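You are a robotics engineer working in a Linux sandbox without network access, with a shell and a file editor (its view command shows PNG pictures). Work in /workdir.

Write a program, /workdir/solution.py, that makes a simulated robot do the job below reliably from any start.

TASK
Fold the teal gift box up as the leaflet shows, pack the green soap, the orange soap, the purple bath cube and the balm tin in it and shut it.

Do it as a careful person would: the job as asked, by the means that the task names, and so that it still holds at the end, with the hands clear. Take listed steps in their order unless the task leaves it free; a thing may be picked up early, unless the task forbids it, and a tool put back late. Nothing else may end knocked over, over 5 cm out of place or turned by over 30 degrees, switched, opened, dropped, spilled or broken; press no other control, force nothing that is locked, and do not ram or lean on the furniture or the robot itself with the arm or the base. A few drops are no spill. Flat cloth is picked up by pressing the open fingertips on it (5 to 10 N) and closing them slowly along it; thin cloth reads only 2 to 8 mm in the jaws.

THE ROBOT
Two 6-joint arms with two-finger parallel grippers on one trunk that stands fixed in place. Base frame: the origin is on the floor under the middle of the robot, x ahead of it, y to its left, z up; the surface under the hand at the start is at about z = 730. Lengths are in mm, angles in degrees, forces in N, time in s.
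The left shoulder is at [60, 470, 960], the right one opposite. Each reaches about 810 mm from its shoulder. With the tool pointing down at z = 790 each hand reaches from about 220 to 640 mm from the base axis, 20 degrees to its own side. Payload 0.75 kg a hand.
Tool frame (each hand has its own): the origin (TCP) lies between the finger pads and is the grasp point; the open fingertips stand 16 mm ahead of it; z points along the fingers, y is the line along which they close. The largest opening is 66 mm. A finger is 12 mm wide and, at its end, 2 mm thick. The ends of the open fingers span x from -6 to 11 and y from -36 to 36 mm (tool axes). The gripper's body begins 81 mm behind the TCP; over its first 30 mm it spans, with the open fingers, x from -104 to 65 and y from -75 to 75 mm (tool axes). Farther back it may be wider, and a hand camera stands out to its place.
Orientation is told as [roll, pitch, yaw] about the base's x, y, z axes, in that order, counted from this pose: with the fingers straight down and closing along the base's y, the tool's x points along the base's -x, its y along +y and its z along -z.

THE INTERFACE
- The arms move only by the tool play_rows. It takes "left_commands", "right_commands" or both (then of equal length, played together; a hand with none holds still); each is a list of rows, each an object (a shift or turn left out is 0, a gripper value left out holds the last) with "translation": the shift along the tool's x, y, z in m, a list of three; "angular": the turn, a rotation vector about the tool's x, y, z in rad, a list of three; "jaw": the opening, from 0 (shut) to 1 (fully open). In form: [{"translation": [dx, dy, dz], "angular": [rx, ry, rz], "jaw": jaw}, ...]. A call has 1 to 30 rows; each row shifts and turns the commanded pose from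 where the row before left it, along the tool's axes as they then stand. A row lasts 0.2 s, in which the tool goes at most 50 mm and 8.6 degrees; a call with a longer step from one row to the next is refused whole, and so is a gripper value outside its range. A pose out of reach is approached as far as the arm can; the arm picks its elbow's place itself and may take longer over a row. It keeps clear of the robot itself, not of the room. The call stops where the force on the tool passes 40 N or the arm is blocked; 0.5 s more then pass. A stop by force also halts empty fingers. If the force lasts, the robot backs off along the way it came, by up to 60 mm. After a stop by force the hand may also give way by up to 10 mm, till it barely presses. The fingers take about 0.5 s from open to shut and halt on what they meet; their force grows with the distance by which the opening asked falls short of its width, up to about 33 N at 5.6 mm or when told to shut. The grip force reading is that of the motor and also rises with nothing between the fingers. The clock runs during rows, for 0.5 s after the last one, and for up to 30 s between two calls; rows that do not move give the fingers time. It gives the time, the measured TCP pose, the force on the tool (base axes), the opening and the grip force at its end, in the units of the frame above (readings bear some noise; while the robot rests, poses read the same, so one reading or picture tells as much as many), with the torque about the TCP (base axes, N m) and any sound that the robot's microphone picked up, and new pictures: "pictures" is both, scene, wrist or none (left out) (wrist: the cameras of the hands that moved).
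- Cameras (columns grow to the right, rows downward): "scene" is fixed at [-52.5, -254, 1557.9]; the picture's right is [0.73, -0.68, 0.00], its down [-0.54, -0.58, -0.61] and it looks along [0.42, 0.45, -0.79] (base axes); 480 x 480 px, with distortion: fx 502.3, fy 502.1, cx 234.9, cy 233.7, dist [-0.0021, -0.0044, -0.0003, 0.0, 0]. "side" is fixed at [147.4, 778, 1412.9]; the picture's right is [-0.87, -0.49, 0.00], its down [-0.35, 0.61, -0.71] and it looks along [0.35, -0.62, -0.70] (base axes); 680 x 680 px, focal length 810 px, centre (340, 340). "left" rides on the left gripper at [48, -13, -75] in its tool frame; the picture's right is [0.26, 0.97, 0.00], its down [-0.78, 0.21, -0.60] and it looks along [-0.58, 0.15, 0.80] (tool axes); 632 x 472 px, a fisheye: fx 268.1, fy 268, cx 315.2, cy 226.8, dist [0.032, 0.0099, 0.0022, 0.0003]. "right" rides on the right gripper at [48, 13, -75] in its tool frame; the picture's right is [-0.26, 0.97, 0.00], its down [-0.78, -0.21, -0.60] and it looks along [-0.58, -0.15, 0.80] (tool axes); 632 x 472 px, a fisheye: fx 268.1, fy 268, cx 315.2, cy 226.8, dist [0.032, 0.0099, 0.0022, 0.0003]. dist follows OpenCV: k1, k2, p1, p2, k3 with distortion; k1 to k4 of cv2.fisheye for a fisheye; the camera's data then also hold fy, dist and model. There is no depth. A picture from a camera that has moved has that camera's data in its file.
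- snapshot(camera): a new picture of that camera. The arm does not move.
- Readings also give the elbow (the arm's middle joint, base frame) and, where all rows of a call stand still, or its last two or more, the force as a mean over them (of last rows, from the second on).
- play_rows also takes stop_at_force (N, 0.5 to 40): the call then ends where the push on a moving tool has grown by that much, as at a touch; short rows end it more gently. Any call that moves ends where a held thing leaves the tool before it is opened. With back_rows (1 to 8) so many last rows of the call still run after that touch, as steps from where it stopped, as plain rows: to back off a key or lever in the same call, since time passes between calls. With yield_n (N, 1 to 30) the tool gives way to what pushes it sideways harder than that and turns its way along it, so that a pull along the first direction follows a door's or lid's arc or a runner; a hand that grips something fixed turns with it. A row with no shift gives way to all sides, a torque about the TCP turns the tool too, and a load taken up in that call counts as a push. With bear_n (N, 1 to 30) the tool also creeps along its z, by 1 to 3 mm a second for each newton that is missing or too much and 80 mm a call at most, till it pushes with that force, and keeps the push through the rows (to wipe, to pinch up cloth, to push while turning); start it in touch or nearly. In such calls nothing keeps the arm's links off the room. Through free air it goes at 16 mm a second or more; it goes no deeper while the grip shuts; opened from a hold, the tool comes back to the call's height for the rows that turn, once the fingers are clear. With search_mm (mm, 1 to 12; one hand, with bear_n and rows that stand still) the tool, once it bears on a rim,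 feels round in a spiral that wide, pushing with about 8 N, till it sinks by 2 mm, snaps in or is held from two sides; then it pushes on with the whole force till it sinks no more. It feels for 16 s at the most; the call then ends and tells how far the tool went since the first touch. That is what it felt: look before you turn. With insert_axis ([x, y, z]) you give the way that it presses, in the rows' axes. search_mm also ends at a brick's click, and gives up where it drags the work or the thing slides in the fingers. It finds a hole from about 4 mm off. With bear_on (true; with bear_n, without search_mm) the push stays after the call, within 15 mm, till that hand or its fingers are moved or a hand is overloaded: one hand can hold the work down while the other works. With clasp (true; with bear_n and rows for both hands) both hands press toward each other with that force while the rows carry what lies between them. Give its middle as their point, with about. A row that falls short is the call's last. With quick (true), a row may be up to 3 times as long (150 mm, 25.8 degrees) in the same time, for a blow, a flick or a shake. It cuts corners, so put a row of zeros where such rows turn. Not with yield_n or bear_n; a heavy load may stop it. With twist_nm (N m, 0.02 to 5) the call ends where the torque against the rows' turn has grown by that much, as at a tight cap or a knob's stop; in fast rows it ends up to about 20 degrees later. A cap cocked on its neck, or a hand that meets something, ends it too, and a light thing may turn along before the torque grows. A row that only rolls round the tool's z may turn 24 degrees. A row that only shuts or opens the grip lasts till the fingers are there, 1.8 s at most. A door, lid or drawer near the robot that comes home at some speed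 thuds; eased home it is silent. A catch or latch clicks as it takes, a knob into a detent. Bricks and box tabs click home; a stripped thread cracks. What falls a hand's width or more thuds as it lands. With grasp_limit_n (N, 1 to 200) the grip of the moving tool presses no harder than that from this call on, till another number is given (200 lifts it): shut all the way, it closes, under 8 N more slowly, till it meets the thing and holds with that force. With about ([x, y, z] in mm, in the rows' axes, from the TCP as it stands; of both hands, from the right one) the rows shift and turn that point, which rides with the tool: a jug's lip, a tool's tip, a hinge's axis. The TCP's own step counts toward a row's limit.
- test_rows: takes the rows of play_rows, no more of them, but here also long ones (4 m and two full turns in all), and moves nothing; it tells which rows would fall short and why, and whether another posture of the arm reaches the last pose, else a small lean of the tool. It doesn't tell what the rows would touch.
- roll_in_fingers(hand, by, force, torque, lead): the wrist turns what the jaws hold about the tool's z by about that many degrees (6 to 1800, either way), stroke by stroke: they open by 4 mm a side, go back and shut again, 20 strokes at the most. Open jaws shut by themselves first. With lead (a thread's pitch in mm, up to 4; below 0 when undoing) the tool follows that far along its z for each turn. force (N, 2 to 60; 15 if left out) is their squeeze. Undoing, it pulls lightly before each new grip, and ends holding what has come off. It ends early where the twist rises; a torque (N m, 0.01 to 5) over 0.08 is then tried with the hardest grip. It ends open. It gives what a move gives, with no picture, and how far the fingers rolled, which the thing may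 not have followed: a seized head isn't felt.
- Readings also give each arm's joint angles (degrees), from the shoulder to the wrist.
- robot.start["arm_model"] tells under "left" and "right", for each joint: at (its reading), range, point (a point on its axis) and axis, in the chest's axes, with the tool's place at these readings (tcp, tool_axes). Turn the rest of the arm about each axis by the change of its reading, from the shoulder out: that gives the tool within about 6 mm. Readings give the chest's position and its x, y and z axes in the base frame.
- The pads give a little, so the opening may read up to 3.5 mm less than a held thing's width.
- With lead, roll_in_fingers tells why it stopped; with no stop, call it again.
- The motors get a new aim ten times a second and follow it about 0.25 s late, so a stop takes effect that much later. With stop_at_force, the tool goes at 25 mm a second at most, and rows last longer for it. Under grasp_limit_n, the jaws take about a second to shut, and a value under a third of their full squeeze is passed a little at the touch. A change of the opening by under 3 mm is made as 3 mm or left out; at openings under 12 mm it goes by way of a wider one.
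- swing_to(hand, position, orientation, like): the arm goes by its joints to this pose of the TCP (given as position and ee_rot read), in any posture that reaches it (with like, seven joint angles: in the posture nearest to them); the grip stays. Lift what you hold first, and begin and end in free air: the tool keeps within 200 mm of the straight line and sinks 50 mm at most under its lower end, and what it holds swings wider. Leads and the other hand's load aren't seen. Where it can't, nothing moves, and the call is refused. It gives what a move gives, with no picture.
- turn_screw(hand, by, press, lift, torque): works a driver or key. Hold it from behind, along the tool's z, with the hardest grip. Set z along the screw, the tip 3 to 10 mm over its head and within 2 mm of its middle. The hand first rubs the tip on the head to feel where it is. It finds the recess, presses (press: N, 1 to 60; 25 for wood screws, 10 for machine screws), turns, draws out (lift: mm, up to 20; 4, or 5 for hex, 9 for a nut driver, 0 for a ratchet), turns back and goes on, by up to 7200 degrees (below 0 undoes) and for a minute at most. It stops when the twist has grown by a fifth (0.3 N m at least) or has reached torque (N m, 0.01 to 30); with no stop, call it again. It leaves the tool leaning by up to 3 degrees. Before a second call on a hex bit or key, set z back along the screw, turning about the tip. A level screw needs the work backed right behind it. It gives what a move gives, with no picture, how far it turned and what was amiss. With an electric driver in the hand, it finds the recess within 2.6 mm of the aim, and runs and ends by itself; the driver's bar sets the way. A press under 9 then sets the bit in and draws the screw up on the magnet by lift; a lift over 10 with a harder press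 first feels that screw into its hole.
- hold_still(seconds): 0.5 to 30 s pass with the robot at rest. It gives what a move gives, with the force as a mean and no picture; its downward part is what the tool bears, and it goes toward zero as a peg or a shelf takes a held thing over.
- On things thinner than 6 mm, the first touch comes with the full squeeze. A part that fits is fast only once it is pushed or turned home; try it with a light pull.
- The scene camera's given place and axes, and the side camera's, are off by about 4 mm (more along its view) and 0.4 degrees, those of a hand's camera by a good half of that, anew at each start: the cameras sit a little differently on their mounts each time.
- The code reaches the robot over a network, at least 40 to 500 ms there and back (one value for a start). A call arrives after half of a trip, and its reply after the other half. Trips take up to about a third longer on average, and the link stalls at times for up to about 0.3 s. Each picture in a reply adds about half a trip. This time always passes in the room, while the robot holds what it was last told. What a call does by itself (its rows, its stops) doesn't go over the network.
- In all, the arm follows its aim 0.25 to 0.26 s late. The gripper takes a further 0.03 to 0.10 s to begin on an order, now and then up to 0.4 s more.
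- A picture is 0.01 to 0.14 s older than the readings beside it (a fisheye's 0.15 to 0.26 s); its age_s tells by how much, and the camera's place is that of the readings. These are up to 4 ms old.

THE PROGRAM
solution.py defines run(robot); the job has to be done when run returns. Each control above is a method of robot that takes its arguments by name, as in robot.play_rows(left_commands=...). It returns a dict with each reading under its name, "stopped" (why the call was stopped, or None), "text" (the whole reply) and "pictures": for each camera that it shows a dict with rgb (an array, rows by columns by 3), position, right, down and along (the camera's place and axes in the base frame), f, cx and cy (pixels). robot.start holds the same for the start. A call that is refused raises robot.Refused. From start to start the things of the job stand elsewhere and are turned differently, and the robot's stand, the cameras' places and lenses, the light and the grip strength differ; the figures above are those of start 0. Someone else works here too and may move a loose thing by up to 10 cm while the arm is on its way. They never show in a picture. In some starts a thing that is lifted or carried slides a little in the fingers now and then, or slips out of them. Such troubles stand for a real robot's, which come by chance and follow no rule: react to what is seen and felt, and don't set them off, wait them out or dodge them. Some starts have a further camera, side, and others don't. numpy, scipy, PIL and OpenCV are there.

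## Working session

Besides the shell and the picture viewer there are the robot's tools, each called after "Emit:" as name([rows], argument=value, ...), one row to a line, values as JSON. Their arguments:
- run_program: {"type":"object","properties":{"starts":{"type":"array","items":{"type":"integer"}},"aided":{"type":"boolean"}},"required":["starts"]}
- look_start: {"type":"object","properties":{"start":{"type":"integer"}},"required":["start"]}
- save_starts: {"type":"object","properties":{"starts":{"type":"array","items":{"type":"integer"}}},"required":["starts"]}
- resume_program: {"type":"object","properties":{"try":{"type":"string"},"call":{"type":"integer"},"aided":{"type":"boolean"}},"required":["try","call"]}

Start 0 reads:
time: 0.0
left_position: [375.0, 185.2, 992.8]
left_ee_rot: [0.5, 0.5, 0.0]
left_contact_force: [-0.1, -0.4, -0.9]
left_torque: [-0.04, -0.04, -0.01]
left_width: 66.0
left_grip_force: 0.1
left_joint angles: [42.1, 14.0, 0.0, 84.5, 0.0, 82.3, 42.1]
left_elbow: [157.0, 383.1, 1236.9]
right_position: [320.6, -150.7, 1034.3]
right_ee_rot: [-0.4, 0.4, 0.1]
right_contact_force: [0.5, 0.1, 0.1]
right_torque: [0.0, 0.02, -0.01]
right_width: 66.0
right_grip_force: 0.1
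right_joint angles: [50.8, 10.7, 0.0, 81.2, 0.0, 88.7, 50.7]
right_elbow: [131.8, -381.1, 1243.9]
chest position: [-0.0, 0.1, 960.0]
chest axes: [[1.0, 0.0, 0.0], [0.0, 1.0, 0.0], [0.0, 0.0, 1.0]]
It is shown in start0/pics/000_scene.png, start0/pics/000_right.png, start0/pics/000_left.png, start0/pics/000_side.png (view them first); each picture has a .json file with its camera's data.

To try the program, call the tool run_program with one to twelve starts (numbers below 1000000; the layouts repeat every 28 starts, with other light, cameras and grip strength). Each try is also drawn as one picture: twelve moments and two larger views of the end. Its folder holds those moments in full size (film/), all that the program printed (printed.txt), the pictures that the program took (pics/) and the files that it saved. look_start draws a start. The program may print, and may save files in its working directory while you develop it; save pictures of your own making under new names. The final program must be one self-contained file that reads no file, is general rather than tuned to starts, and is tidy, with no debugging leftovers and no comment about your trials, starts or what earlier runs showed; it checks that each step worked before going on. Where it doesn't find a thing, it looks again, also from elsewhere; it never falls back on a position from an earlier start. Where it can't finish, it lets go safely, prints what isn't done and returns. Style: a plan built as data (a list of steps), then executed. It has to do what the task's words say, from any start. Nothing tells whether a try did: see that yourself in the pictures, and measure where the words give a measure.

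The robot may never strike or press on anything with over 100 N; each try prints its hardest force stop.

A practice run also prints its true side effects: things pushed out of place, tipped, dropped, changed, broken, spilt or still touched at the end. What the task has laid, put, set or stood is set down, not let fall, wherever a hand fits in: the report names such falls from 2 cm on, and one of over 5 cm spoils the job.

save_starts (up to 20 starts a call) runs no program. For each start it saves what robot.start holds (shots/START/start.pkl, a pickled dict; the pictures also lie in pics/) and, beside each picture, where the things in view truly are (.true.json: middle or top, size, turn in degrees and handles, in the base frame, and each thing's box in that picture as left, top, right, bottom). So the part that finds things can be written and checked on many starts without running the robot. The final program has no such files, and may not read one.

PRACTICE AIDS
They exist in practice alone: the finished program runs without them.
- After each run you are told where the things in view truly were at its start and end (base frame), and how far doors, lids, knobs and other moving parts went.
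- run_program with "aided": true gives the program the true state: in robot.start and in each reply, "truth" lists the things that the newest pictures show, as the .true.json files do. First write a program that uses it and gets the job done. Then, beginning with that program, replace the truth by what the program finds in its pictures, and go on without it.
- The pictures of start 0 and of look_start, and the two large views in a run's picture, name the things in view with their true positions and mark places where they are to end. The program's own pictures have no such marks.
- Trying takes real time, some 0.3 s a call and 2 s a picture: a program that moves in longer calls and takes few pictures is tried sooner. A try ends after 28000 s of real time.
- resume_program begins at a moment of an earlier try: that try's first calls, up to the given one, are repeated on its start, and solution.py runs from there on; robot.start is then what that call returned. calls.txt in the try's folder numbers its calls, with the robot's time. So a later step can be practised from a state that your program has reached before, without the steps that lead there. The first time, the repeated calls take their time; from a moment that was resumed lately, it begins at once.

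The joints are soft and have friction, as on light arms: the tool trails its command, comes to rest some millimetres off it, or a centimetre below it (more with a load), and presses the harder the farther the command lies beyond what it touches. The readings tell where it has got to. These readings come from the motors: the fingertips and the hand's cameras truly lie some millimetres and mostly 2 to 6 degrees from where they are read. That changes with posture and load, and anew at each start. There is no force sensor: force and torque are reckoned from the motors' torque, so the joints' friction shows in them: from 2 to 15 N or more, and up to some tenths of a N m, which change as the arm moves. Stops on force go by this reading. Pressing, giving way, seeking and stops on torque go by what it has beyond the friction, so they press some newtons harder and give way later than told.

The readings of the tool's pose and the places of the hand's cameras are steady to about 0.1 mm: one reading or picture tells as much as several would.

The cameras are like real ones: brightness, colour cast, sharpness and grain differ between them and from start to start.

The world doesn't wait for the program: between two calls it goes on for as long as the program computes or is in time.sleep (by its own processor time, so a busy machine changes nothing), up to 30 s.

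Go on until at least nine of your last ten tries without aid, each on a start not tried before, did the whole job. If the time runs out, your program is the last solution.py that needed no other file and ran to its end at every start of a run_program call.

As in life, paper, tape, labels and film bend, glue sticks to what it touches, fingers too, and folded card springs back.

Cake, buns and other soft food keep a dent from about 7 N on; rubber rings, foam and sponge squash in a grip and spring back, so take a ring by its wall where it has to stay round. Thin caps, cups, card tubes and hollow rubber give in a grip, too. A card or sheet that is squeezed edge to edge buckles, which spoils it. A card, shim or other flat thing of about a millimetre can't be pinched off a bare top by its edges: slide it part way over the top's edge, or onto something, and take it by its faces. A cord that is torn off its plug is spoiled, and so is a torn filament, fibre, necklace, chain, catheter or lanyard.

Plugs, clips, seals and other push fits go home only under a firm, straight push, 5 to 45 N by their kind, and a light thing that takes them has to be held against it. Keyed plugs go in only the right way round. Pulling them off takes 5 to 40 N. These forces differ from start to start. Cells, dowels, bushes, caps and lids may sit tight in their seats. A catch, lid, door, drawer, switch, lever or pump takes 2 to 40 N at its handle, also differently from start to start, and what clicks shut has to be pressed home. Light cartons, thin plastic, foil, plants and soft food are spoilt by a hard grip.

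```bash
cd /workdir; ls -laR . | head -60; cat start0/pics/*.json; nproc; free -g; python3 -c "import numpy, scipy, cv2, PIL; print(numpy.__version__, scipy.__version__, cv2.__version__, PIL.__version__)"; python3 --version
```

```text
.:
total 16
drwxr-xr-x  4 agent agent 4096 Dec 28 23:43 .
drwxr-xr-x 22 root  root  4096 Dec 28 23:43 ..
drwxr-xr-x  2 agent agent 4096 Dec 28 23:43 pics
drwxr-xr-x  3 agent agent 4096 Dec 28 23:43 start0

./pics:
total 8
drwxr-xr-x 2 agent agent 4096 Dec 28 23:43 .
drwxr-xr-x 4 agent agent 4096 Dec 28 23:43 ..

./start0:
total 12
drwxr-xr-x 3 agent agent 4096 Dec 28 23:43 .
drwxr-xr-x 4 agent agent 4096 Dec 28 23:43 ..
drwxr-xr-x 2 agent agent 4096 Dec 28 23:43 pics

./start0/pics:
total 1964
drwxr-xr-x 2 agent agent   4096 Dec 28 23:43 .
drwxr-xr-x 3 agent agent   4096 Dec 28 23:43 ..
-rw-r--r-- 1 agent agent    267 Jan  1  1970 000_left.json
-rw-r--r-- 1 agent agent 404493 Jan  1  1970 000_left.png
-rw-r--r-- 1 agent agent    271 Jan  1  1970 000_right.json
-rw-r--r-- 1 agent agent 384154 Jan  1  1970 000_right.png
-rw-r--r-- 1 agent agent    273 Jan  1  1970 000_scene.json
-rw-r--r-- 1 agent agent 399395 Jan  1  1970 000_scene.png
-rw-r--r-- 1 agent agent    196 Jan  1  1970 000_side.json
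-rw-r--r-- 1 agent agent 792063 Jan  1  1970 000_side.png
{"position": [326.3, 172.6, 1067.8], "right": [-0.2556, 0.9667, 0.01], "down": [0.7802, 0.2001, 0.5926], "along": [0.5709, 0.1594, -0.8054], "f": 268.1, "cx": 315.2, "cy": 226.8, "fy": 268.0, "dist": [0.032, 0.0099, 0.0022, 0.0003], "model": "fisheye", "age_s": 0.17}{"position": [272.2, -138.1, 1109.6], "right": [0.2549, 0.967, -0.0082], "down": [0.7788, -0.2002, 0.5945], "along": [0.5732, -0.1579, -0.804], "f": 268.1, "cx": 315.2, "cy": 226.8, "fy": 268.0, "dist": [0.032, 0.0099, 0.0022, 0.0003], "model": "fisheye", "age_s": 0.245}{"position": [-52.5, -254.0, 1557.9], "right": [0.7328, -0.6804, 0.0], "down": [-0.5371, -0.5785, -0.6139], "along": [0.4177, 0.4499, -0.7894], "f": 502.3, "cx": 234.9, "cy": 233.7, "fy": 502.1, "dist": [-0.0021, -0.0044, -0.0003, 0.0, 0], "model": "radial", "age_s": 0.11}{"position": [147.4, 778.0, 1412.9], "right": [-0.8695, -0.4938, 0.0], "down": [-0.3473, 0.6115, -0.711], "along": [0.3511, -0.6183, -0.7032], "f": 810.4, "cx": 340.0, "cy": 340.0, "age_s": 0.105}2
               total        used        free      shared  buff/cache   available
Mem:               3           0           3           0           0           3
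Swap:              0           0           0
2.3.5 1.16.1 4.12.0 12.3.0
Python 3.13.15
```

View /workdir/start0/pics/000_scene.png

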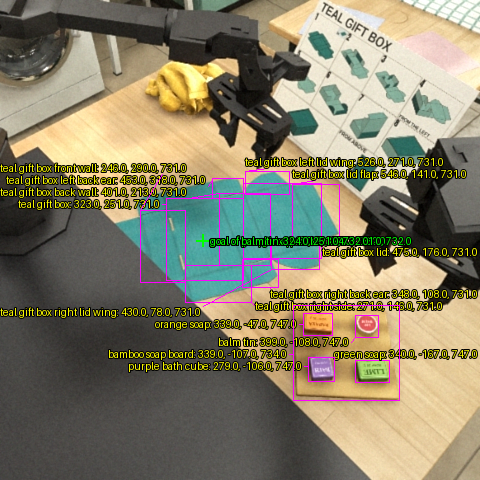

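View /workdir/start0/pics/000_side.png

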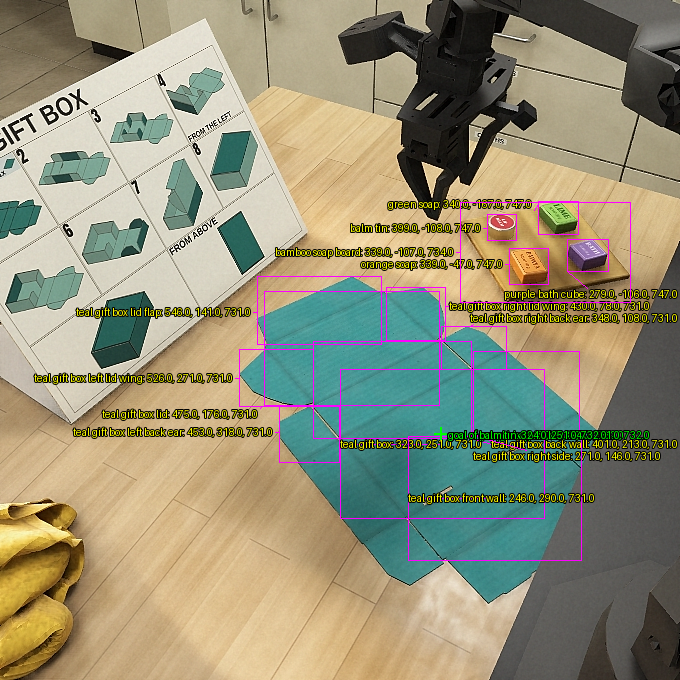

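View /workdir/start0/pics/000_left.png

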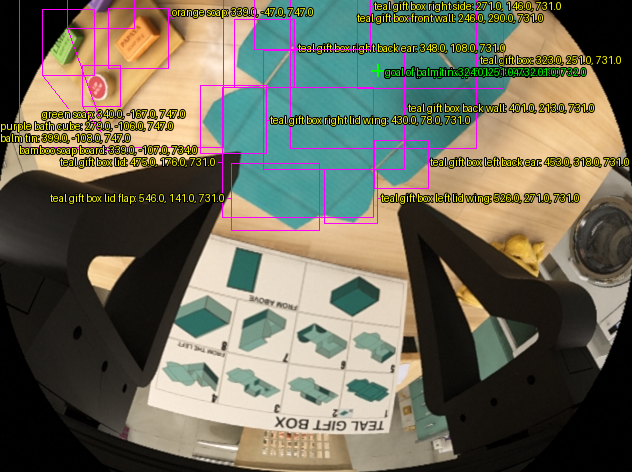

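View /workdir/start0/pics/000_right.png

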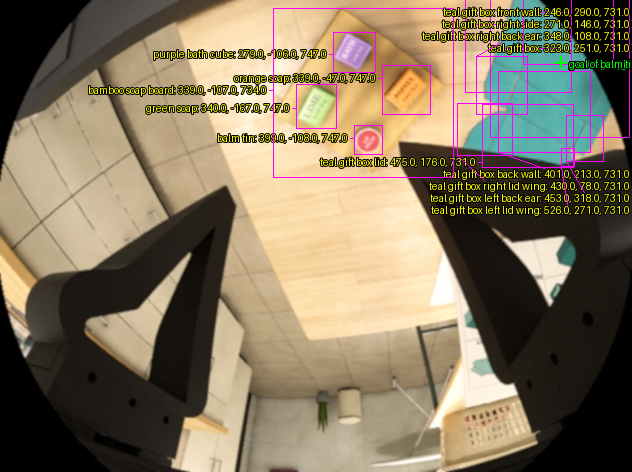

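Emit:
save_starts(starts=[0,1,2,3,4,5,6,7,8,9,10,11,12,13])

```text
shots/0: start.pkl, pics/000_scene.true.json, pics/000_right.true.json, pics/000_left.true.json, pics/000_side.true.json
shots/1: start.pkl, pics/000_scene.true.json, pics/000_right.true.json, pics/000_left.true.json, pics/000_side.true.json
shots/2: start.pkl, pics/000_scene.true.json, pics/000_right.true.json, pics/000_left.true.json, pics/000_side.true.json
shots/3: start.pkl, pics/000_scene.true.json, pics/000_right.true.json, pics/000_left.true.json, pics/000_side.true.json
shots/4: start.pkl, pics/000_scene.true.json, pics/000_right.true.json, pics/000_left.true.json, pics/000_side.true.json
shots/5: start.pkl, pics/000_scene.true.json, pics/000_right.true.json, pics/000_left.true.json, pics/000_side.true.json
shots/6: start.pkl, pics/000_scene.true.json, pics/000_right.true.json, pics/000_left.true.json, pics/000_side.true.json
shots/7: start.pkl, pics/000_scene.true.json, pics/000_right.true.json, pics/000_left.true.json, pics/000_side.true.json
shots/8: start.pkl, pics/000_scene.true.json, pics/000_right.true.json, pics/000_left.true.json, pics/000_side.true.json
shots/9: start.pkl, pics/000_scene.true.json, pics/000_right.true.json, pics/000_left.true.json, pics/000_side.true.json
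shots/10: start.pkl, pics/000_scene.true.json, pics/000_right.true.json, pics/000_left.true.json, pics/000_side.true.json
shots/11: start.pkl, pics/000_scene.true.json, pics/000_right.true.json, pics/000_left.true.json, pics/000_side.true.json
shots/12: start.pkl, pics/000_scene.true.json, pics/000_right.true.json, pics/000_left.true.json, pics/000_side.true.json
shots/13: start.pkl, pics/000_scene.true.json, pics/000_right.true.json, pics/000_left.true.json, pics/000_side.true.json
```

Emit:
save_starts(starts=[14,15,16,17,18,19,20,21,22,23,24,25,26,27])

```text
shots/14: start.pkl, pics/000_scene.true.json, pics/000_right.true.json, pics/000_left.true.json, pics/000_side.true.json
shots/15: start.pkl, pics/000_scene.true.json, pics/000_right.true.json, pics/000_left.true.json, pics/000_side.true.json
shots/16: start.pkl, pics/000_scene.true.json, pics/000_right.true.json, pics/000_left.true.json, pics/000_side.true.json
shots/17: start.pkl, pics/000_scene.true.json, pics/000_right.true.json, pics/000_left.true.json, pics/000_side.true.json
shots/18: start.pkl, pics/000_scene.true.json, pics/000_right.true.json, pics/000_left.true.json, pics/000_side.true.json
shots/19: start.pkl, pics/000_scene.true.json, pics/000_right.true.json, pics/000_left.true.json, pics/000_side.true.json
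shots/20: start.pkl, pics/000_scene.true.json, pics/000_right.true.json, pics/000_left.true.json, pics/000_side.true.json
shots/21: start.pkl, pics/000_scene.true.json, pics/000_right.true.json, pics/000_left.true.json, pics/000_side.true.json
shots/22: start.pkl, pics/000_scene.true.json, pics/000_right.true.json, pics/000_left.true.json, pics/000_side.true.json
shots/23: start.pkl, pics/000_scene.true.json, pics/000_right.true.json, pics/000_left.true.json, pics/000_side.true.json
shots/24: start.pkl, pics/000_scene.true.json, pics/000_right.true.json, pics/000_left.true.json, pics/000_side.true.json
shots/25: start.pkl, pics/000_scene.true.json, pics/000_right.true.json, pics/000_left.true.json, pics/000_side.true.json
shots/26: start.pkl, pics/000_scene.true.json, pics/000_right.true.json, pics/000_left.true.json, pics/000_side.true.json
shots/27: start.pkl, pics/000_scene.true.json, pics/000_right.true.json, pics/000_left.true.json, pics/000_side.true.json
```

```bash
cd /workdir; ls shots/0 shots/0/pics; cat shots/0/pics/000_scene.true.json; echo; python3 -c "
import pickle
s=pickle.load(open('shots/0/start.pkl','rb'))
for k,v in s.items():
    if k=='pictures':
        for c,p in v.items(): print(c,{a:(b.shape if hasattr(b,'shape') and b.ndim>1 else b) for a,b in p.items()})
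    else: print(k,repr(v))
"
```

```text
shots/0:
pics
start.pkl

shots/0/pics:
000_left.json
000_left.png
000_left.true.json
000_right.json
000_right.png
000_right.true.json
000_scene.json
000_scene.png
000_scene.true.json
000_side.json
000_side.png
000_side.true.json
{"time_s": 0.0, "things": [{"name": "teal gift box", "centre": [323.0, 251.0, 731.0], "size": [182.0, 119.0, 2.0], "yaw": -116.0, "tilt": 0, "foot_top_z": [730.0, 732.0], "box": [166, 198, 243, 280]}, {"name": "green soap", "centre": [340.0, -167.0, 747.0], "size": [50.0, 33.0, 18.0], "yaw": 139.0, "tilt": 0, "foot_top_z": [738.0, 756.0], "box": [355, 360, 389, 382]}, {"name": "teal gift box inside", "top": [324.0, 251.0, 732.0], "size": [156.0, 86.0], "yaw": -116.0}, {"name": "orange soap", "centre": [339.0, -47.0, 747.0], "size": [50.0, 33.0, 18.0], "yaw": 132.0, "tilt": 0, "foot_top_z": [738.0, 756.0], "box": [303, 313, 332, 335]}, {"name": "purple bath cube", "centre": [279.0, -106.0, 747.0], "size": [36.0, 36.0, 19.0], "yaw": 141.0, "tilt": 0, "foot_top_z": [738.0, 757.0], "box": [308, 357, 334, 381]}, {"name": "balm tin", "centre": [399.0, -108.0, 747.0], "size": [37.0, 37.0, 18.0], "yaw": 135.0, "tilt": 0, "foot_top_z": [738.0, 756.0], "box": [355, 315, 378, 337]}, {"name": "teal gift box back wall", "centre": [401.0, 213.0, 731.0], "moves": "turns", "axis": [-0.45, -0.9, 0.0], "pivot": [377.0, 225.0, 731.0], "now": -0.0, "shut_open": [90.0, 0.0], "box": [219, 193, 270, 265]}, {"name": "teal gift box right back ear", "centre": [348.0, 108.0, 731.0], "handles": [[369.0, 102.0, 731.0]], "moves": "turns", "axis": [-0.45, -0.9, 0.0], "pivot": [322.0, 120.0, 731.0], "now": 0.0, "shut_open": [90.0, 0.0], "box": [242, 259, 278, 287]}, {"name": "teal gift box lid", "centre": [475.0, 176.0, 731.0], "moves":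 "turns", "axis": [-0.45, -0.9, 0.0], "pivot": [425.0, 201.0, 731.0], "now": -0.0, "shut_open": [90.0, 0.0], "box": [243, 183, 321, 258]}, {"name": "teal gift box right side", "centre": [271.0, 146.0, 731.0], "moves": "turns", "axis": [-0.9, 0.45, 0.0], "pivot": [283.0, 170.0, 731.0], "now": -0.0, "shut_open": [90.0, 0.0], "box": [185, 265, 251, 302]}, {"name": "teal gift box right lid wing", "centre": [430.0, 78.0, 731.0], "handles": [[434.0, 55.0, 731.0]], "moves": "turns", "axis": [-0.9, 0.45, 0.0], "pivot": [436.0, 97.0, 731.0], "now": 0.0, "shut_open": [90.0, 0.0], "box": [271, 244, 319, 269]}, {"name": "bamboo soap board", "centre": [339.0, -107.0, 734.0], "size": [170.0, 170.0, 8.0], "yaw": 135.0, "tilt": 0, "foot_top_z": [730.0, 738.0], "box": [293, 305, 399, 400]}, {"name": "teal gift box left back ear", "centre": [453.0, 318.0, 731.0], "handles": [[468.0, 299.0, 731.0]], "moves": "turns", "axis": [-0.45, -0.9, 0.0], "pivot": [427.0, 332.0, 731.0], "now": 0.0, "shut_open": [90.0, 0.0], "box": [212, 178, 243, 198]}, {"name": "teal gift box front wall", "centre": [246.0, 290.0, 731.0], "moves": "turns", "axis": [0.45, 0.9, 0.0], "pivot": [270.0, 278.0, 731.0], "now": -0.0, "shut_open": [90.0, 0.0], "box": [140, 210, 185, 282]}, {"name": "teal gift box lid flap", "centre": [546.0, 141.0, 731.0], "handles": [[560.0, 133.0, 731.0]], "moves": "turns", "axis": [-0.45, -0.9, 0.0], "pivot": [525.0, 151.0, 731.0], "now": -0.0, "shut_open": [90.0, 0.0], "box": [292, 184, 339, 243]}, {"name": "teal gift box left lid wing", "centre": [526.0, 271.0, 731.0], "handles": [[547.0, 281.0, 731.0]], "moves": "turns", "axis": [0.9, -0.45, 0.0], "pivot": [514.0, 254.0, 731.0], "now": 0.0, "shut_open": [90.0, 0.0], "box": [245, 171, 289, 194]}]}
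stopped None
text 'time: 0.0\nleft_position: [375.0, 185.2, 992.8]\nleft_ee_rot: [0.5, 0.5, 0.0]\nleft_contact_force: [-0.1, -0.4, -0.9]\nleft_torque: [-0.04, -0.04, -0.01]\nleft_width: 66.0\nleft_grip_force: 0.1\nleft_joint angles: [42.1, 14.0, 0.0, 84.5, 0.0, 82.3, 42.1]\nleft_elbow: [157.0, 383.1, 1236.9]\nright_position: [320.6, -150.7, 1034.3]\nright_ee_rot: [-0.4, 0.4, 0.1]\nright_contact_force: [0.5, 0.1, 0.1]\nright_torque: [0.0, 0.02, -0.01]\nright_width: 66.0\nright_grip_force: 0.1\nright_joint angles: [50.8, 10.7, 0.0, 81.2, 0.0, 88.7, 50.7]\nright_elbow: [131.8, -381.1, 1243.9]\nchest position: [-0.0, 0.1, 960.0]\nchest axes: [[1.0, 0.0, 0.0], [0.0, 1.0, 0.0], [0.0, 0.0, 1.0]]'
time 0.0
left_position [375.0, 185.2, 992.8]
left_ee_rot [0.5, 0.5, 0.0]
left_contact_force [-0.1, -0.4, -0.9]
left_torque [-0.04, -0.04, -0.01]
left_width 66.0
left_grip_force 0.1
left_joint angles [42.1, 14.0, 0.0, 84.5, 0.0, 82.3, 42.1]
left_elbow [157.0, 383.1, 1236.9]
right_position [320.6, -150.7, 1034.3]
right_ee_rot [-0.4, 0.4, 0.1]
right_contact_force [0.5, 0.1, 0.1]
right_torque [0.0, 0.02, -0.01]
right_width 66.0
right_grip_force 0.1
right_joint angles [50.8, 10.7, 0.0, 81.2, 0.0, 88.7, 50.7]
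right_elbow [131.8, -381.1, 1243.9]
chest position [-0.0, 0.1, 960.0]
chest axes [[1.0, 0.0, 0.0], [0.0, 1.0, 0.0], [0.0, 0.0, 1.0]]
scene {'position': array([ -52.5, -254. , 1557.9]), 'right': array([ 0.7328, -0.6804,  0.    ]), 'down': array([-0.5371, -0.5785, -0.6139]), 'along': array([ 0.4177,  0.4499, -0.7894]), 'f': 502.3, 'cx': 234.9, 'cy': 233.7, 'fy': 502.1, 'dist': array([-0.0021, -0.0044, -0.0003,  0.    ,  0.    ]), 'model': 'radial', 'age_s': 0.11, 'rgb': (480, 480, 3)}
right {'position': array([ 272.2, -138.1, 1109.6]), 'right': array([ 0.2549,  0.967 , -0.0082]), 'down': array([ 0.7788, -0.2002,  0.5945]), 'along': array([ 0.5732, -0.1579, -0.804 ]), 'f': 268.1, 'cx': 315.2, 'cy': 226.8, 'fy': 268.0, 'dist': array([0.032 , 0.0099, 0.0022, 0.0003]), 'model': 'fisheye', 'age_s': 0.245, 'rgb': (472, 632, 3)}
left {'position': array([ 326.3,  172.6, 1067.8]), 'right': array([-0.2556,  0.9667,  0.01  ]), 'down': array([0.7802, 0.2001, 0.5926]), 'along': array([ 0.5709,  0.1594, -0.8054]), 'f': 268.1, 'cx': 315.2, 'cy': 226.8, 'fy': 268.0, 'dist': array([0.032 , 0.0099, 0.0022, 0.0003]), 'model': 'fisheye', 'age_s': 0.17, 'rgb': (472, 632, 3)}
side {'position': array([ 147.4,  778. , 1412.9]), 'right': array([-0.8695, -0.4938,  0.    ]), 'down': array([-0.3473,  0.6115, -0.711 ]), 'along': array([ 0.3511, -0.6183, -0.7032]), 'f': 810.4, 'cx': 340.0, 'cy': 340.0, 'age_s': 0.105, 'rgb': (680, 680, 3)}
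arm_model {'left': {'at': [42.13, 14.01, 0.0, 84.48, 0.05, 82.26, 42.05], 'range': [[-175.0, 175.0], [-104.0, 70.0], [0.0, 0.0], [2.0, 178.0], [-175.0, 175.0], [-105.0, 126.0], [-175.0, 175.0]], 'point': [[60.0, 470.0, -48.0], [60.0, 470.0, 0.0], [60.0, 470.0, 0.0], [156.7, 382.5, 276.7], [303.4, 249.9, 247.2], [376.8, 183.5, 232.4], [375.7, 184.4, 127.7]], 'axis': [[0.0, 0.0, -1.0], [0.6708, 0.7417, 0.0], [0.0, 0.0, 0.0], [0.6708, 0.7417, 0.0], [-0.7335, 0.6634, 0.1476], [0.6707, 0.7417, -0.0008], [0.0102, -0.0082, 0.9999]], 'slides': [False, False, False, False, False, False, False], 'tcp': [374.8, 185.2, 32.7], 'tool_axes': [[-1.0, 0.0004, 0.0094], [0.0005, 1.0, 0.0082], [-0.0094, 0.0082, -0.9999]]}, 'right': {'at': [50.78, 10.7, 0.0, 81.15, 0.03, 88.74, 50.68], 'range': [[-175.0, 175.0], [-104.0, 70.0], [0.0, 0.0], [2.0, 178.0], [-175.0, 175.0], [-105.0, 126.0], [-175.0, 175.0]], 'point': [[60.0, -470.0, -48.1], [60.0, -470.0, 0.0], [60.0, -470.0, 0.0], [132.2, -381.5, 283.7], [258.6, -226.6, 277.2], [321.8, -149.2, 274.0], [321.1, -150.0, 169.3]], 'axis': [[0.0, 0.0, 1.0], [-0.7748, 0.6323, 0.0], [0.0, 0.0, 0.0], [-0.7748, 0.6323, 0.0], [0.6319, 0.7743, -0.0324], [-0.7747, 0.6323, 0.0005], [-0.0069, -0.0077, -0.9999]], 'slides': [False, False, False, False, False, False, False], 'tcp': [320.5, -150.7, 74.3], 'tool_axes': [[-1.0, -0.0009, 0.0061], [-0.0009, 1.0, -0.0077], [-0.0061, -0.0077, -1.0]]}}
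```

```bash
cd /workdir; cat > summ.py <<'E'
import json,pickle,glob,os
for s in range(28):
    d=pickle.load(open(f'shots/{s}/start.pkl','rb'))
    th={}
    for f in glob.glob(f'shots/{s}/pics/*.true.json'):
        for t in json.load(open(f))['things']: th[t['name']]=t
    b=th['teal gift box']
    print(s,list(d['pictures']),'L',d['left_position'],'R',d['right_position'],'chest',d['chest position'])
    print('   box',b['centre'],b['size'],b['yaw'],'inside',th.get('teal gift box inside',{}).get('size'),'board',th['bamboo soap board']['centre'],th['bamboo soap board']['size'],th['bamboo soap board']['yaw'])
    print('   ',[(n[:6],th[n]['centre'],th[n]['size'],th[n]['yaw']) for n in ['green soap','orange soap','purple bath cube','balm tin'] if n in th])
    print('   others',[n for n in th if not n.startswith('teal') and n not in ['green soap','orange soap','purple bath cube','balm tin','bamboo soap board']], 'scene', d['pictures']['scene']['position'], d['pictures']['scene']['rgb'].shape,d['pictures']['left']['rgb'].shape)
E
python3 summ.py
```

```text
0 ['scene', 'right', 'left', 'side'] L [375.0, 185.2, 992.8] R [320.6, -150.7, 1034.3] chest [-0.0, 0.1, 960.0]
   box [323.0, 251.0, 731.0] [182.0, 119.0, 2.0] -116.0 inside [156.0, 86.0] board [339.0, -107.0, 734.0] [170.0, 170.0, 8.0] 135.0
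    [('green ', [340.0, -167.0, 747.0], [50.0, 33.0, 18.0], 139.0), ('orange', [339.0, -47.0, 747.0], [50.0, 33.0, 18.0], 132.0), ('purple', [279.0, -106.0, 747.0], [36.0, 36.0, 19.0], 141.0), ('balm t', [399.0, -108.0, 747.0], [37.0, 37.0, 18.0], 135.0)]
   others [] scene [ -52.5 -254.  1557.9] (480, 480, 3) (472, 632, 3)
1 ['scene', 'right', 'left', 'side'] L [369.6, 196.5, 1030.9] R [283.8, -59.0, 1042.9] chest [0.0, -0.0, 960.0]
   box [393.0, 296.0, 731.0] [182.0, 119.0, 2.0] -23.0 inside [156.0, 86.0] board [355.0, -81.0, 734.0] [170.0, 170.0, 8.0] 74.0
    [('green ', [302.0, -111.0, 747.0], [50.0, 33.0, 18.0], 78.0), ('orange', [407.0, -52.0, 747.0], [50.0, 33.0, 18.0], 71.0), ('purple', [326.0, -28.0, 747.0], [36.0, 36.0, 19.0], 80.0), ('balm t', [383.0, -134.0, 747.0], [37.0, 37.0, 18.0], 74.0)]
   others [] scene [  56.7  902.2 1402.6] (480, 480, 3) (472, 632, 3)
2 ['scene', 'right', 'left', 'side'] L [279.6, 77.6, 1058.1] R [371.3, -191.7, 1017.0] chest [0.0, -0.1, 960.0]
   box [374.0, 193.0, 731.0] [182.0, 119.0, 2.0] 17.0 inside [156.0, 86.0] board [342.0, -120.0, 734.0] [170.0, 170.0, 8.0] 70.0
    [('green ', [288.0, -146.0, 747.0], [50.0, 33.0, 18.0], 74.0), ('orange', [396.0, -94.0, 747.0], [50.0, 33.0, 18.0], 67.0), ('purple', [317.0, -65.0, 747.0], [36.0, 36.0, 19.0], 76.0), ('balm t', [367.0, -175.0, 747.0], [37.0, 37.0, 18.0], 70.0)]
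   others [] scene [ 466.3  772.1 1527.3] (480, 480, 3) (472, 632, 3)
3 ['scene', 'right', 'left', 'side'] L [326.7, 137.2, 1059.0] R [335.9, -111.4, 1043.3] chest [0.0, 0.1, 960.1]
   box [521.0, 242.0, 731.0] [182.0, 119.0, 2.0] -36.0 inside [156.0, 86.0] board [439.0, -95.0, 734.0] [170.0, 170.0, 8.0] 82.0
    [('green ', [391.0, -132.0, 747.0], [50.0, 33.0, 18.0], 86.0), ('orange', [486.0, -58.0, 747.0], [50.0, 33.0, 18.0], 79.0), ('purple', [403.0, -47.0, 747.0], [36.0, 36.0, 19.0], 88.0), ('balm t', [475.0, -143.0, 747.0], [37.0, 37.0, 18.0], 82.0)]
   others [] scene [ 338.7  744.4 1603.2] (480, 480, 3) (472, 632, 3)
4 ['scene', 'right', 'left', 'side'] L [401.7, 114.7, 965.3] R [297.1, -744.1, 995.6] chest [-0.1, 0.0, 960.0]Traceback (most recent call last):
  File "/workdir/summ.py", line 9, in <module>
    print('   box',b['centre'],b['size'],b['yaw'],'inside',th.get('teal gift box inside',{}).get('size'),'board',th['bamboo soap board']['centre'],th['bamboo soap board']['size'],th['bamboo soap board']['yaw'])
                                                                                                                 ~~^^^^^^^^^^^^^^^^^^^^^
KeyError: 'bamboo soap board'
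```

```bash
cd /workdir; python3 -c "
import cv2,numpy as np
ims=[cv2.resize(cv2.imread(f'shots/{s}/pics/000_scene.png'),(480,480)) for s in range(28)]
for k in range(3):
    sub=ims[k*12:(k+1)*12]
    while len(sub)%4: sub.append(np.zeros_like(sub[0]))
    for i,im in enumerate(sub): cv2.putText(im,str(k*12+i),(5,30),0,1,(0,0,255),2)
    cv2.imwrite(f'/tmp/m{k}.png',np.vstack([np.hstack(sub[i:i+4]) for i in range(0,len(sub),4)]))
"
```

```text
(no output)
```

View /tmp/m0.png

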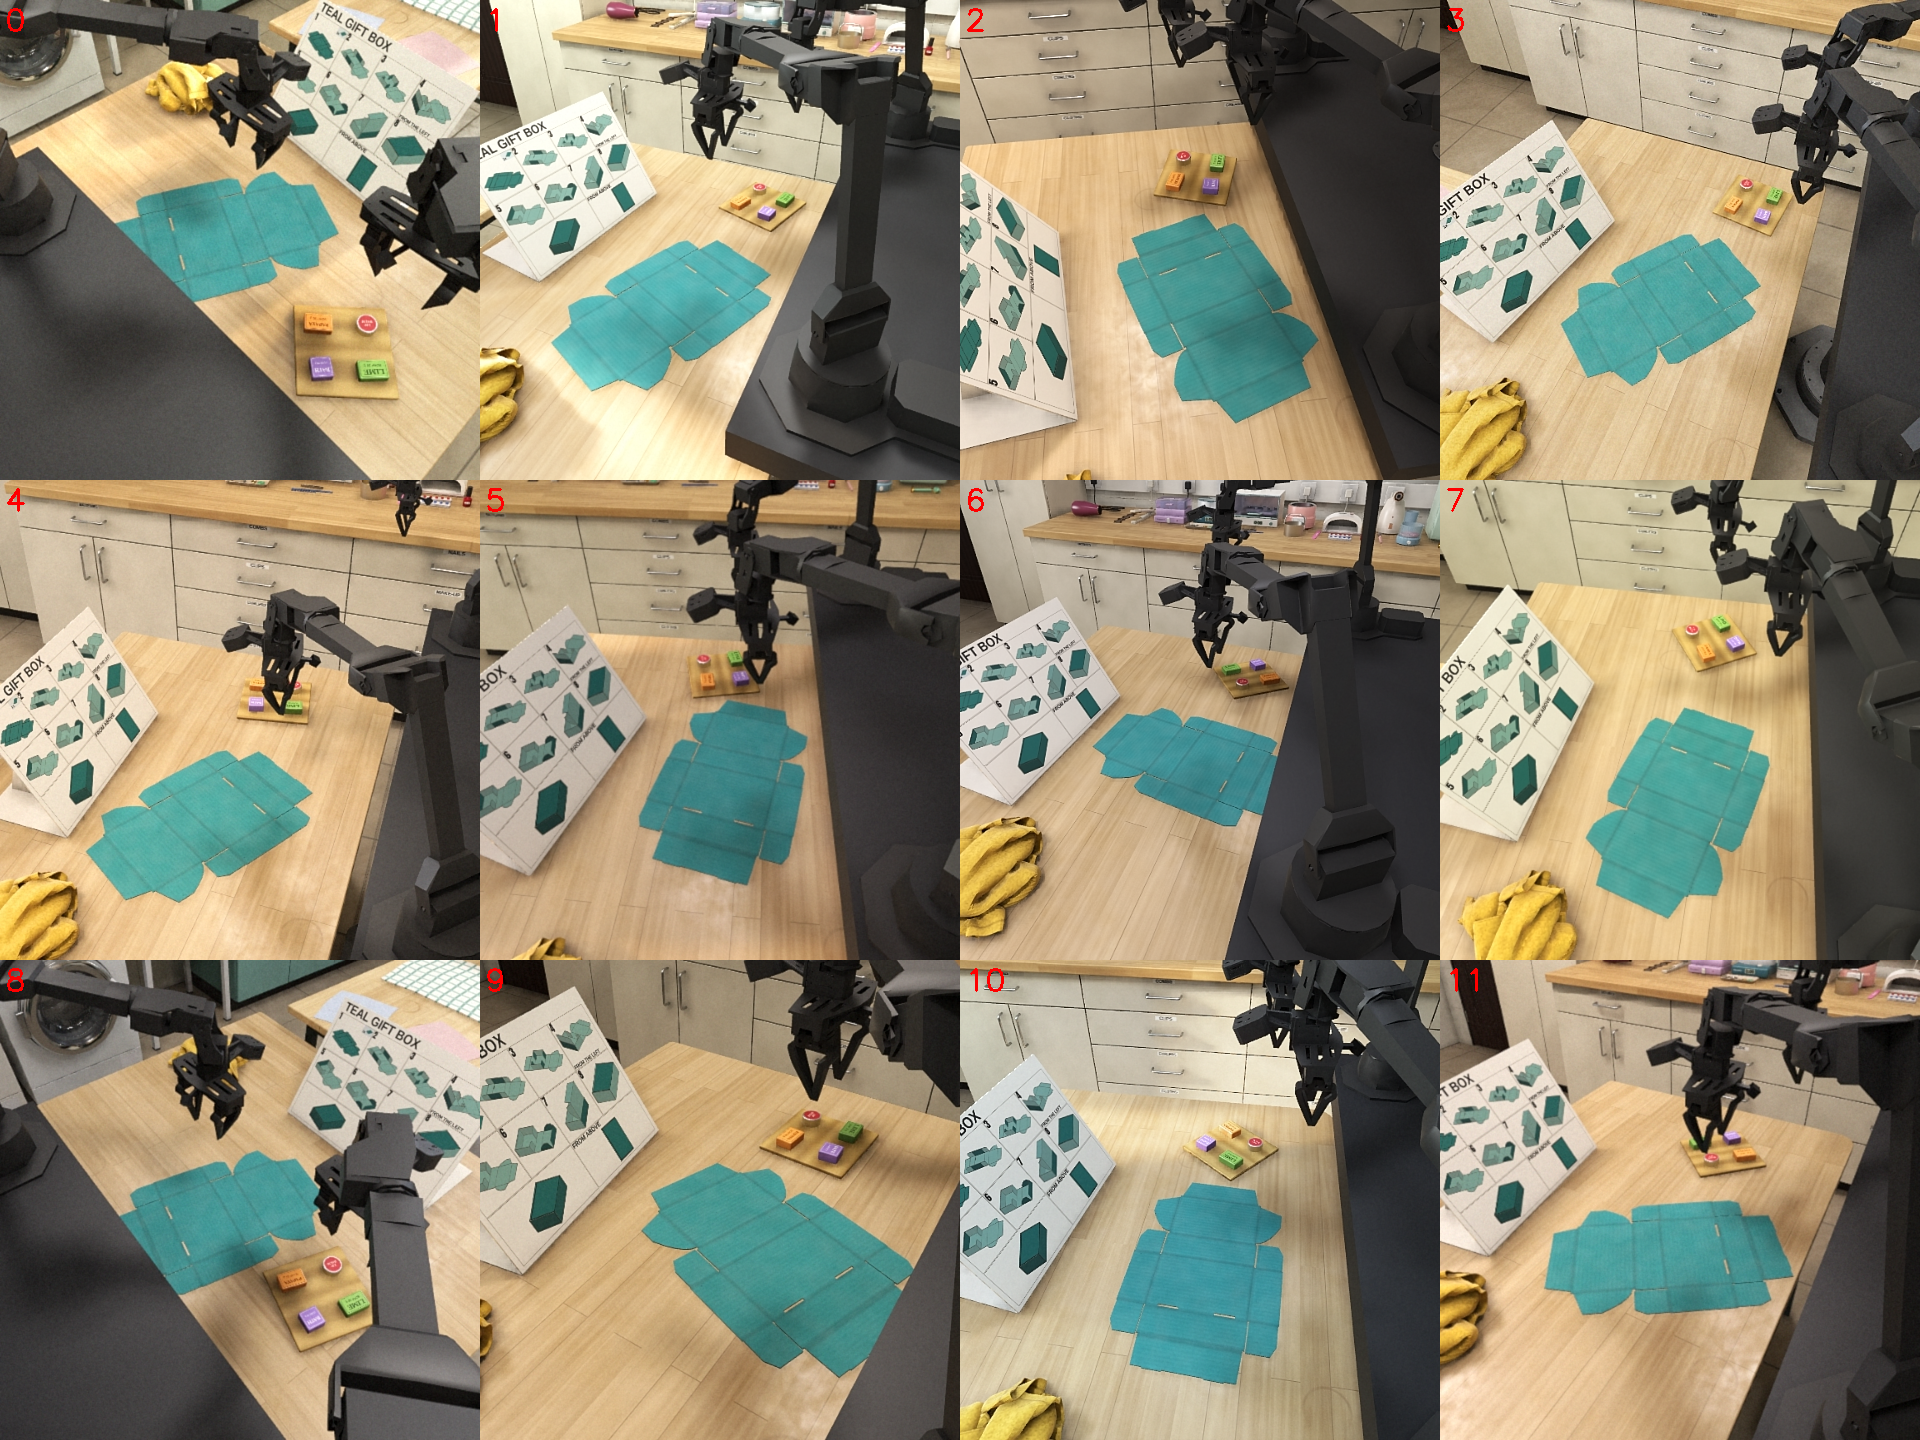

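```bash
cd /workdir; cat > summ.py <<'E'
import json,pickle,glob,os,numpy as np
for s in range(28):
    d=pickle.load(open(f'shots/{s}/start.pkl','rb'))
    th={}
    for f in glob.glob(f'shots/{s}/pics/*.true.json'):
        for t in json.load(open(f))['things']: th[t['name']]=t
    b=th['teal gift box']
    bd=[v for k,v in th.items() if 'board' in k]
    print(s,len(d['pictures']),'L',np.round(d['left_position']),'R',np.round(d['right_position']),'box',b['centre'],b['yaw'],'board',[(x['centre'],x['yaw']) for x in bd],[n for n in th if not n.startswith('teal') and n not in ['green soap','orange soap','purple bath cube','balm tin','bamboo soap board']], b['size'])
E
python3 summ.py
```

```text
0 4 L [375. 185. 993.] R [ 321. -151. 1034.] box [323.0, 251.0, 731.0] -116.0 board [([339.0, -107.0, 734.0], 135.0)] [] [182.0, 119.0, 2.0]
1 4 L [ 370.  196. 1031.] R [ 284.  -59. 1043.] box [393.0, 296.0, 731.0] -23.0 board [([355.0, -81.0, 734.0], 74.0)] [] [182.0, 119.0, 2.0]
2 4 L [ 280.   78. 1058.] R [ 371. -192. 1017.] box [374.0, 193.0, 731.0] 17.0 board [([342.0, -120.0, 734.0], 70.0)] [] [182.0, 119.0, 2.0]
3 4 L [ 327.  137. 1059.] R [ 336. -111. 1043.] box [521.0, 242.0, 731.0] -36.0 board [([439.0, -95.0, 734.0], 82.0)] [] [182.0, 119.0, 2.0]
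4 4 L [402. 115. 965.] R [ 297. -744.  996.] box [492.0, 203.0, 731.0] -32.0 board [] [] [182.0, 119.0, 2.0]
5 4 L [329. 129. 989.] R [ 364. -205.  965.] box [371.0, 217.0, 731.0] 169.0 board [([412.0, -163.0, 734.0], 103.0)] [] [182.0, 119.0, 2.0]
6 4 L [349.  62. 962.] R [ 433. -324. 1028.] box [325.0, 149.0, 731.0] -97.0 board [] [] [182.0, 119.0, 2.0]
7 4 L [ 289.   26. 1058.] R [ 412. -288.  997.] box [418.0, 128.0, 731.0] -15.0 board [([415.0, -291.0, 734.0], 122.0)] [] [182.0, 119.0, 2.0]
8 4 L [381. 173. 968.] R [ 380. -174. 1000.] box [330.0, 149.0, 731.0] -102.0 board [([411.0, -133.0, 734.0], 163.0)] [] [182.0, 119.0, 2.0]
9 4 L [ 344.   85. 1025.] R [ 418. -344. 1019.] box [341.0, 120.0, 731.0] -109.0 board [([447.0, -203.0, 734.0], 88.0)] [] [182.0, 119.0, 2.0]
10 4 L [ 288.   36. 1064.] R [ 343. -238. 1049.] box [433.0, 150.0, 731.0] 178.0 board [([422.0, -260.0, 734.0], -39.0)] [] [182.0, 119.0, 2.0]
11 4 L [389. 154. 983.] R [ 326. -137.  997.] box [409.0, 167.0, 731.0] -56.0 board [] [] [182.0, 119.0, 2.0]
12 4 L [ 286.   49. 1050.] R [ 432. -277. 1030.] box [371.0, 151.0, 731.0] -45.0 board [([393.0, -245.0, 734.0], -171.0)] [] [182.0, 119.0, 2.0]
13 4 L [381. 172. 998.] R [ 338. -107. 1016.] box [364.0, 239.0, 731.0] -70.0 board [([387.0, -61.0, 734.0], -76.0)] [] [182.0, 119.0, 2.0]
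14 4 L [ 319.  155. 1063.] R [ 346.  -73. 1019.] box [367.0, 320.0, 731.0] -107.0 board [([412.0, -92.0, 734.0], 14.0)] [] [182.0, 119.0, 2.0]
15 4 L [ 377.  181. 1009.] R [ 335. -115. 1051.] box [446.0, 249.0, 731.0] 1.0 board [([390.0, -130.0, 734.0], 40.0)] [] [182.0, 119.0, 2.0]
16 4 L [388. 225. 984.] R [343. -85. 995.] box [381.0, 276.0, 731.0] 39.0 board [([451.0, -69.0, 734.0], 66.0)] [] [182.0, 119.0, 2.0]
17 4 L [379. 177. 975.] R [ 394. -140.  960.] box [468.0, 186.0, 731.0] -13.0 board [([409.0, -141.0, 734.0], -63.0)] [] [182.0, 119.0, 2.0]
18 4 L [ 330.  130. 1035.] R [ 394. -139.  971.] box [340.0, 207.0, 731.0] -58.0 board [([379.0, -124.0, 734.0], -116.0)] [] [182.0, 119.0, 2.0]
19 4 L [384. 166. 959.] R [ 335. -114. 1010.] box [380.0, 225.0, 731.0] -8.0 board [([404.0, -73.0, 734.0], -150.0)] [] [182.0, 119.0, 2.0]
20 4 L [395. 213. 988.] R [ 397. -196.  960.] box [446.0, 228.0, 731.0] -37.0 board [([328.0, -159.0, 734.0], 152.0)] [] [182.0, 119.0, 2.0]
21 4 L [374. 186. 969.] R [ 317. -159. 1033.] box [449.0, 206.0, 731.0] -23.0 board [([400.0, -162.0, 734.0], 16.0)] [] [182.0, 119.0, 2.0]
22 4 L [ 343.   88. 1033.] R [ 367. -200.  978.] box [337.0, 117.0, 731.0] -84.0 board [([304.0, -141.0, 735.0], 69.0)] [] [182.0, 119.0, 2.0]
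23 4 L [352.  36. 958.] R [ 344. -237. 1011.] box [371.0, 107.0, 731.0] -26.0 board [([338.0, -229.0, 734.0], -171.0)] [] [182.0, 119.0, 2.0]
24 4 L [376. 184. 984.] R [ 385. -162.  969.] box [494.0, 263.0, 731.0] -8.0 board [([456.0, -83.0, 734.0], 84.0)] [] [182.0, 119.0, 2.0]
25 4 L [395. 265. 962.] R [ 289.  -25. 1043.] box [442.0, 369.0, 731.0] -10.0 board [([417.0, -29.0, 734.0], 63.0)] [] [182.0, 119.0, 2.0]
26 4 L [ 338.  105. 1002.] R [ 389. -318. 1042.] box [381.0, 109.0, 731.0] -23.0 board [] [] [182.0, 119.0, 2.0]
27 4 L [ 289.   20. 1042.] R [ 351. -342. 1046.] box [478.0, 65.0, 731.0] -26.0 board [([413.0, -260.0, 734.0], 87.0)] [] [182.0, 119.0, 2.0]
```

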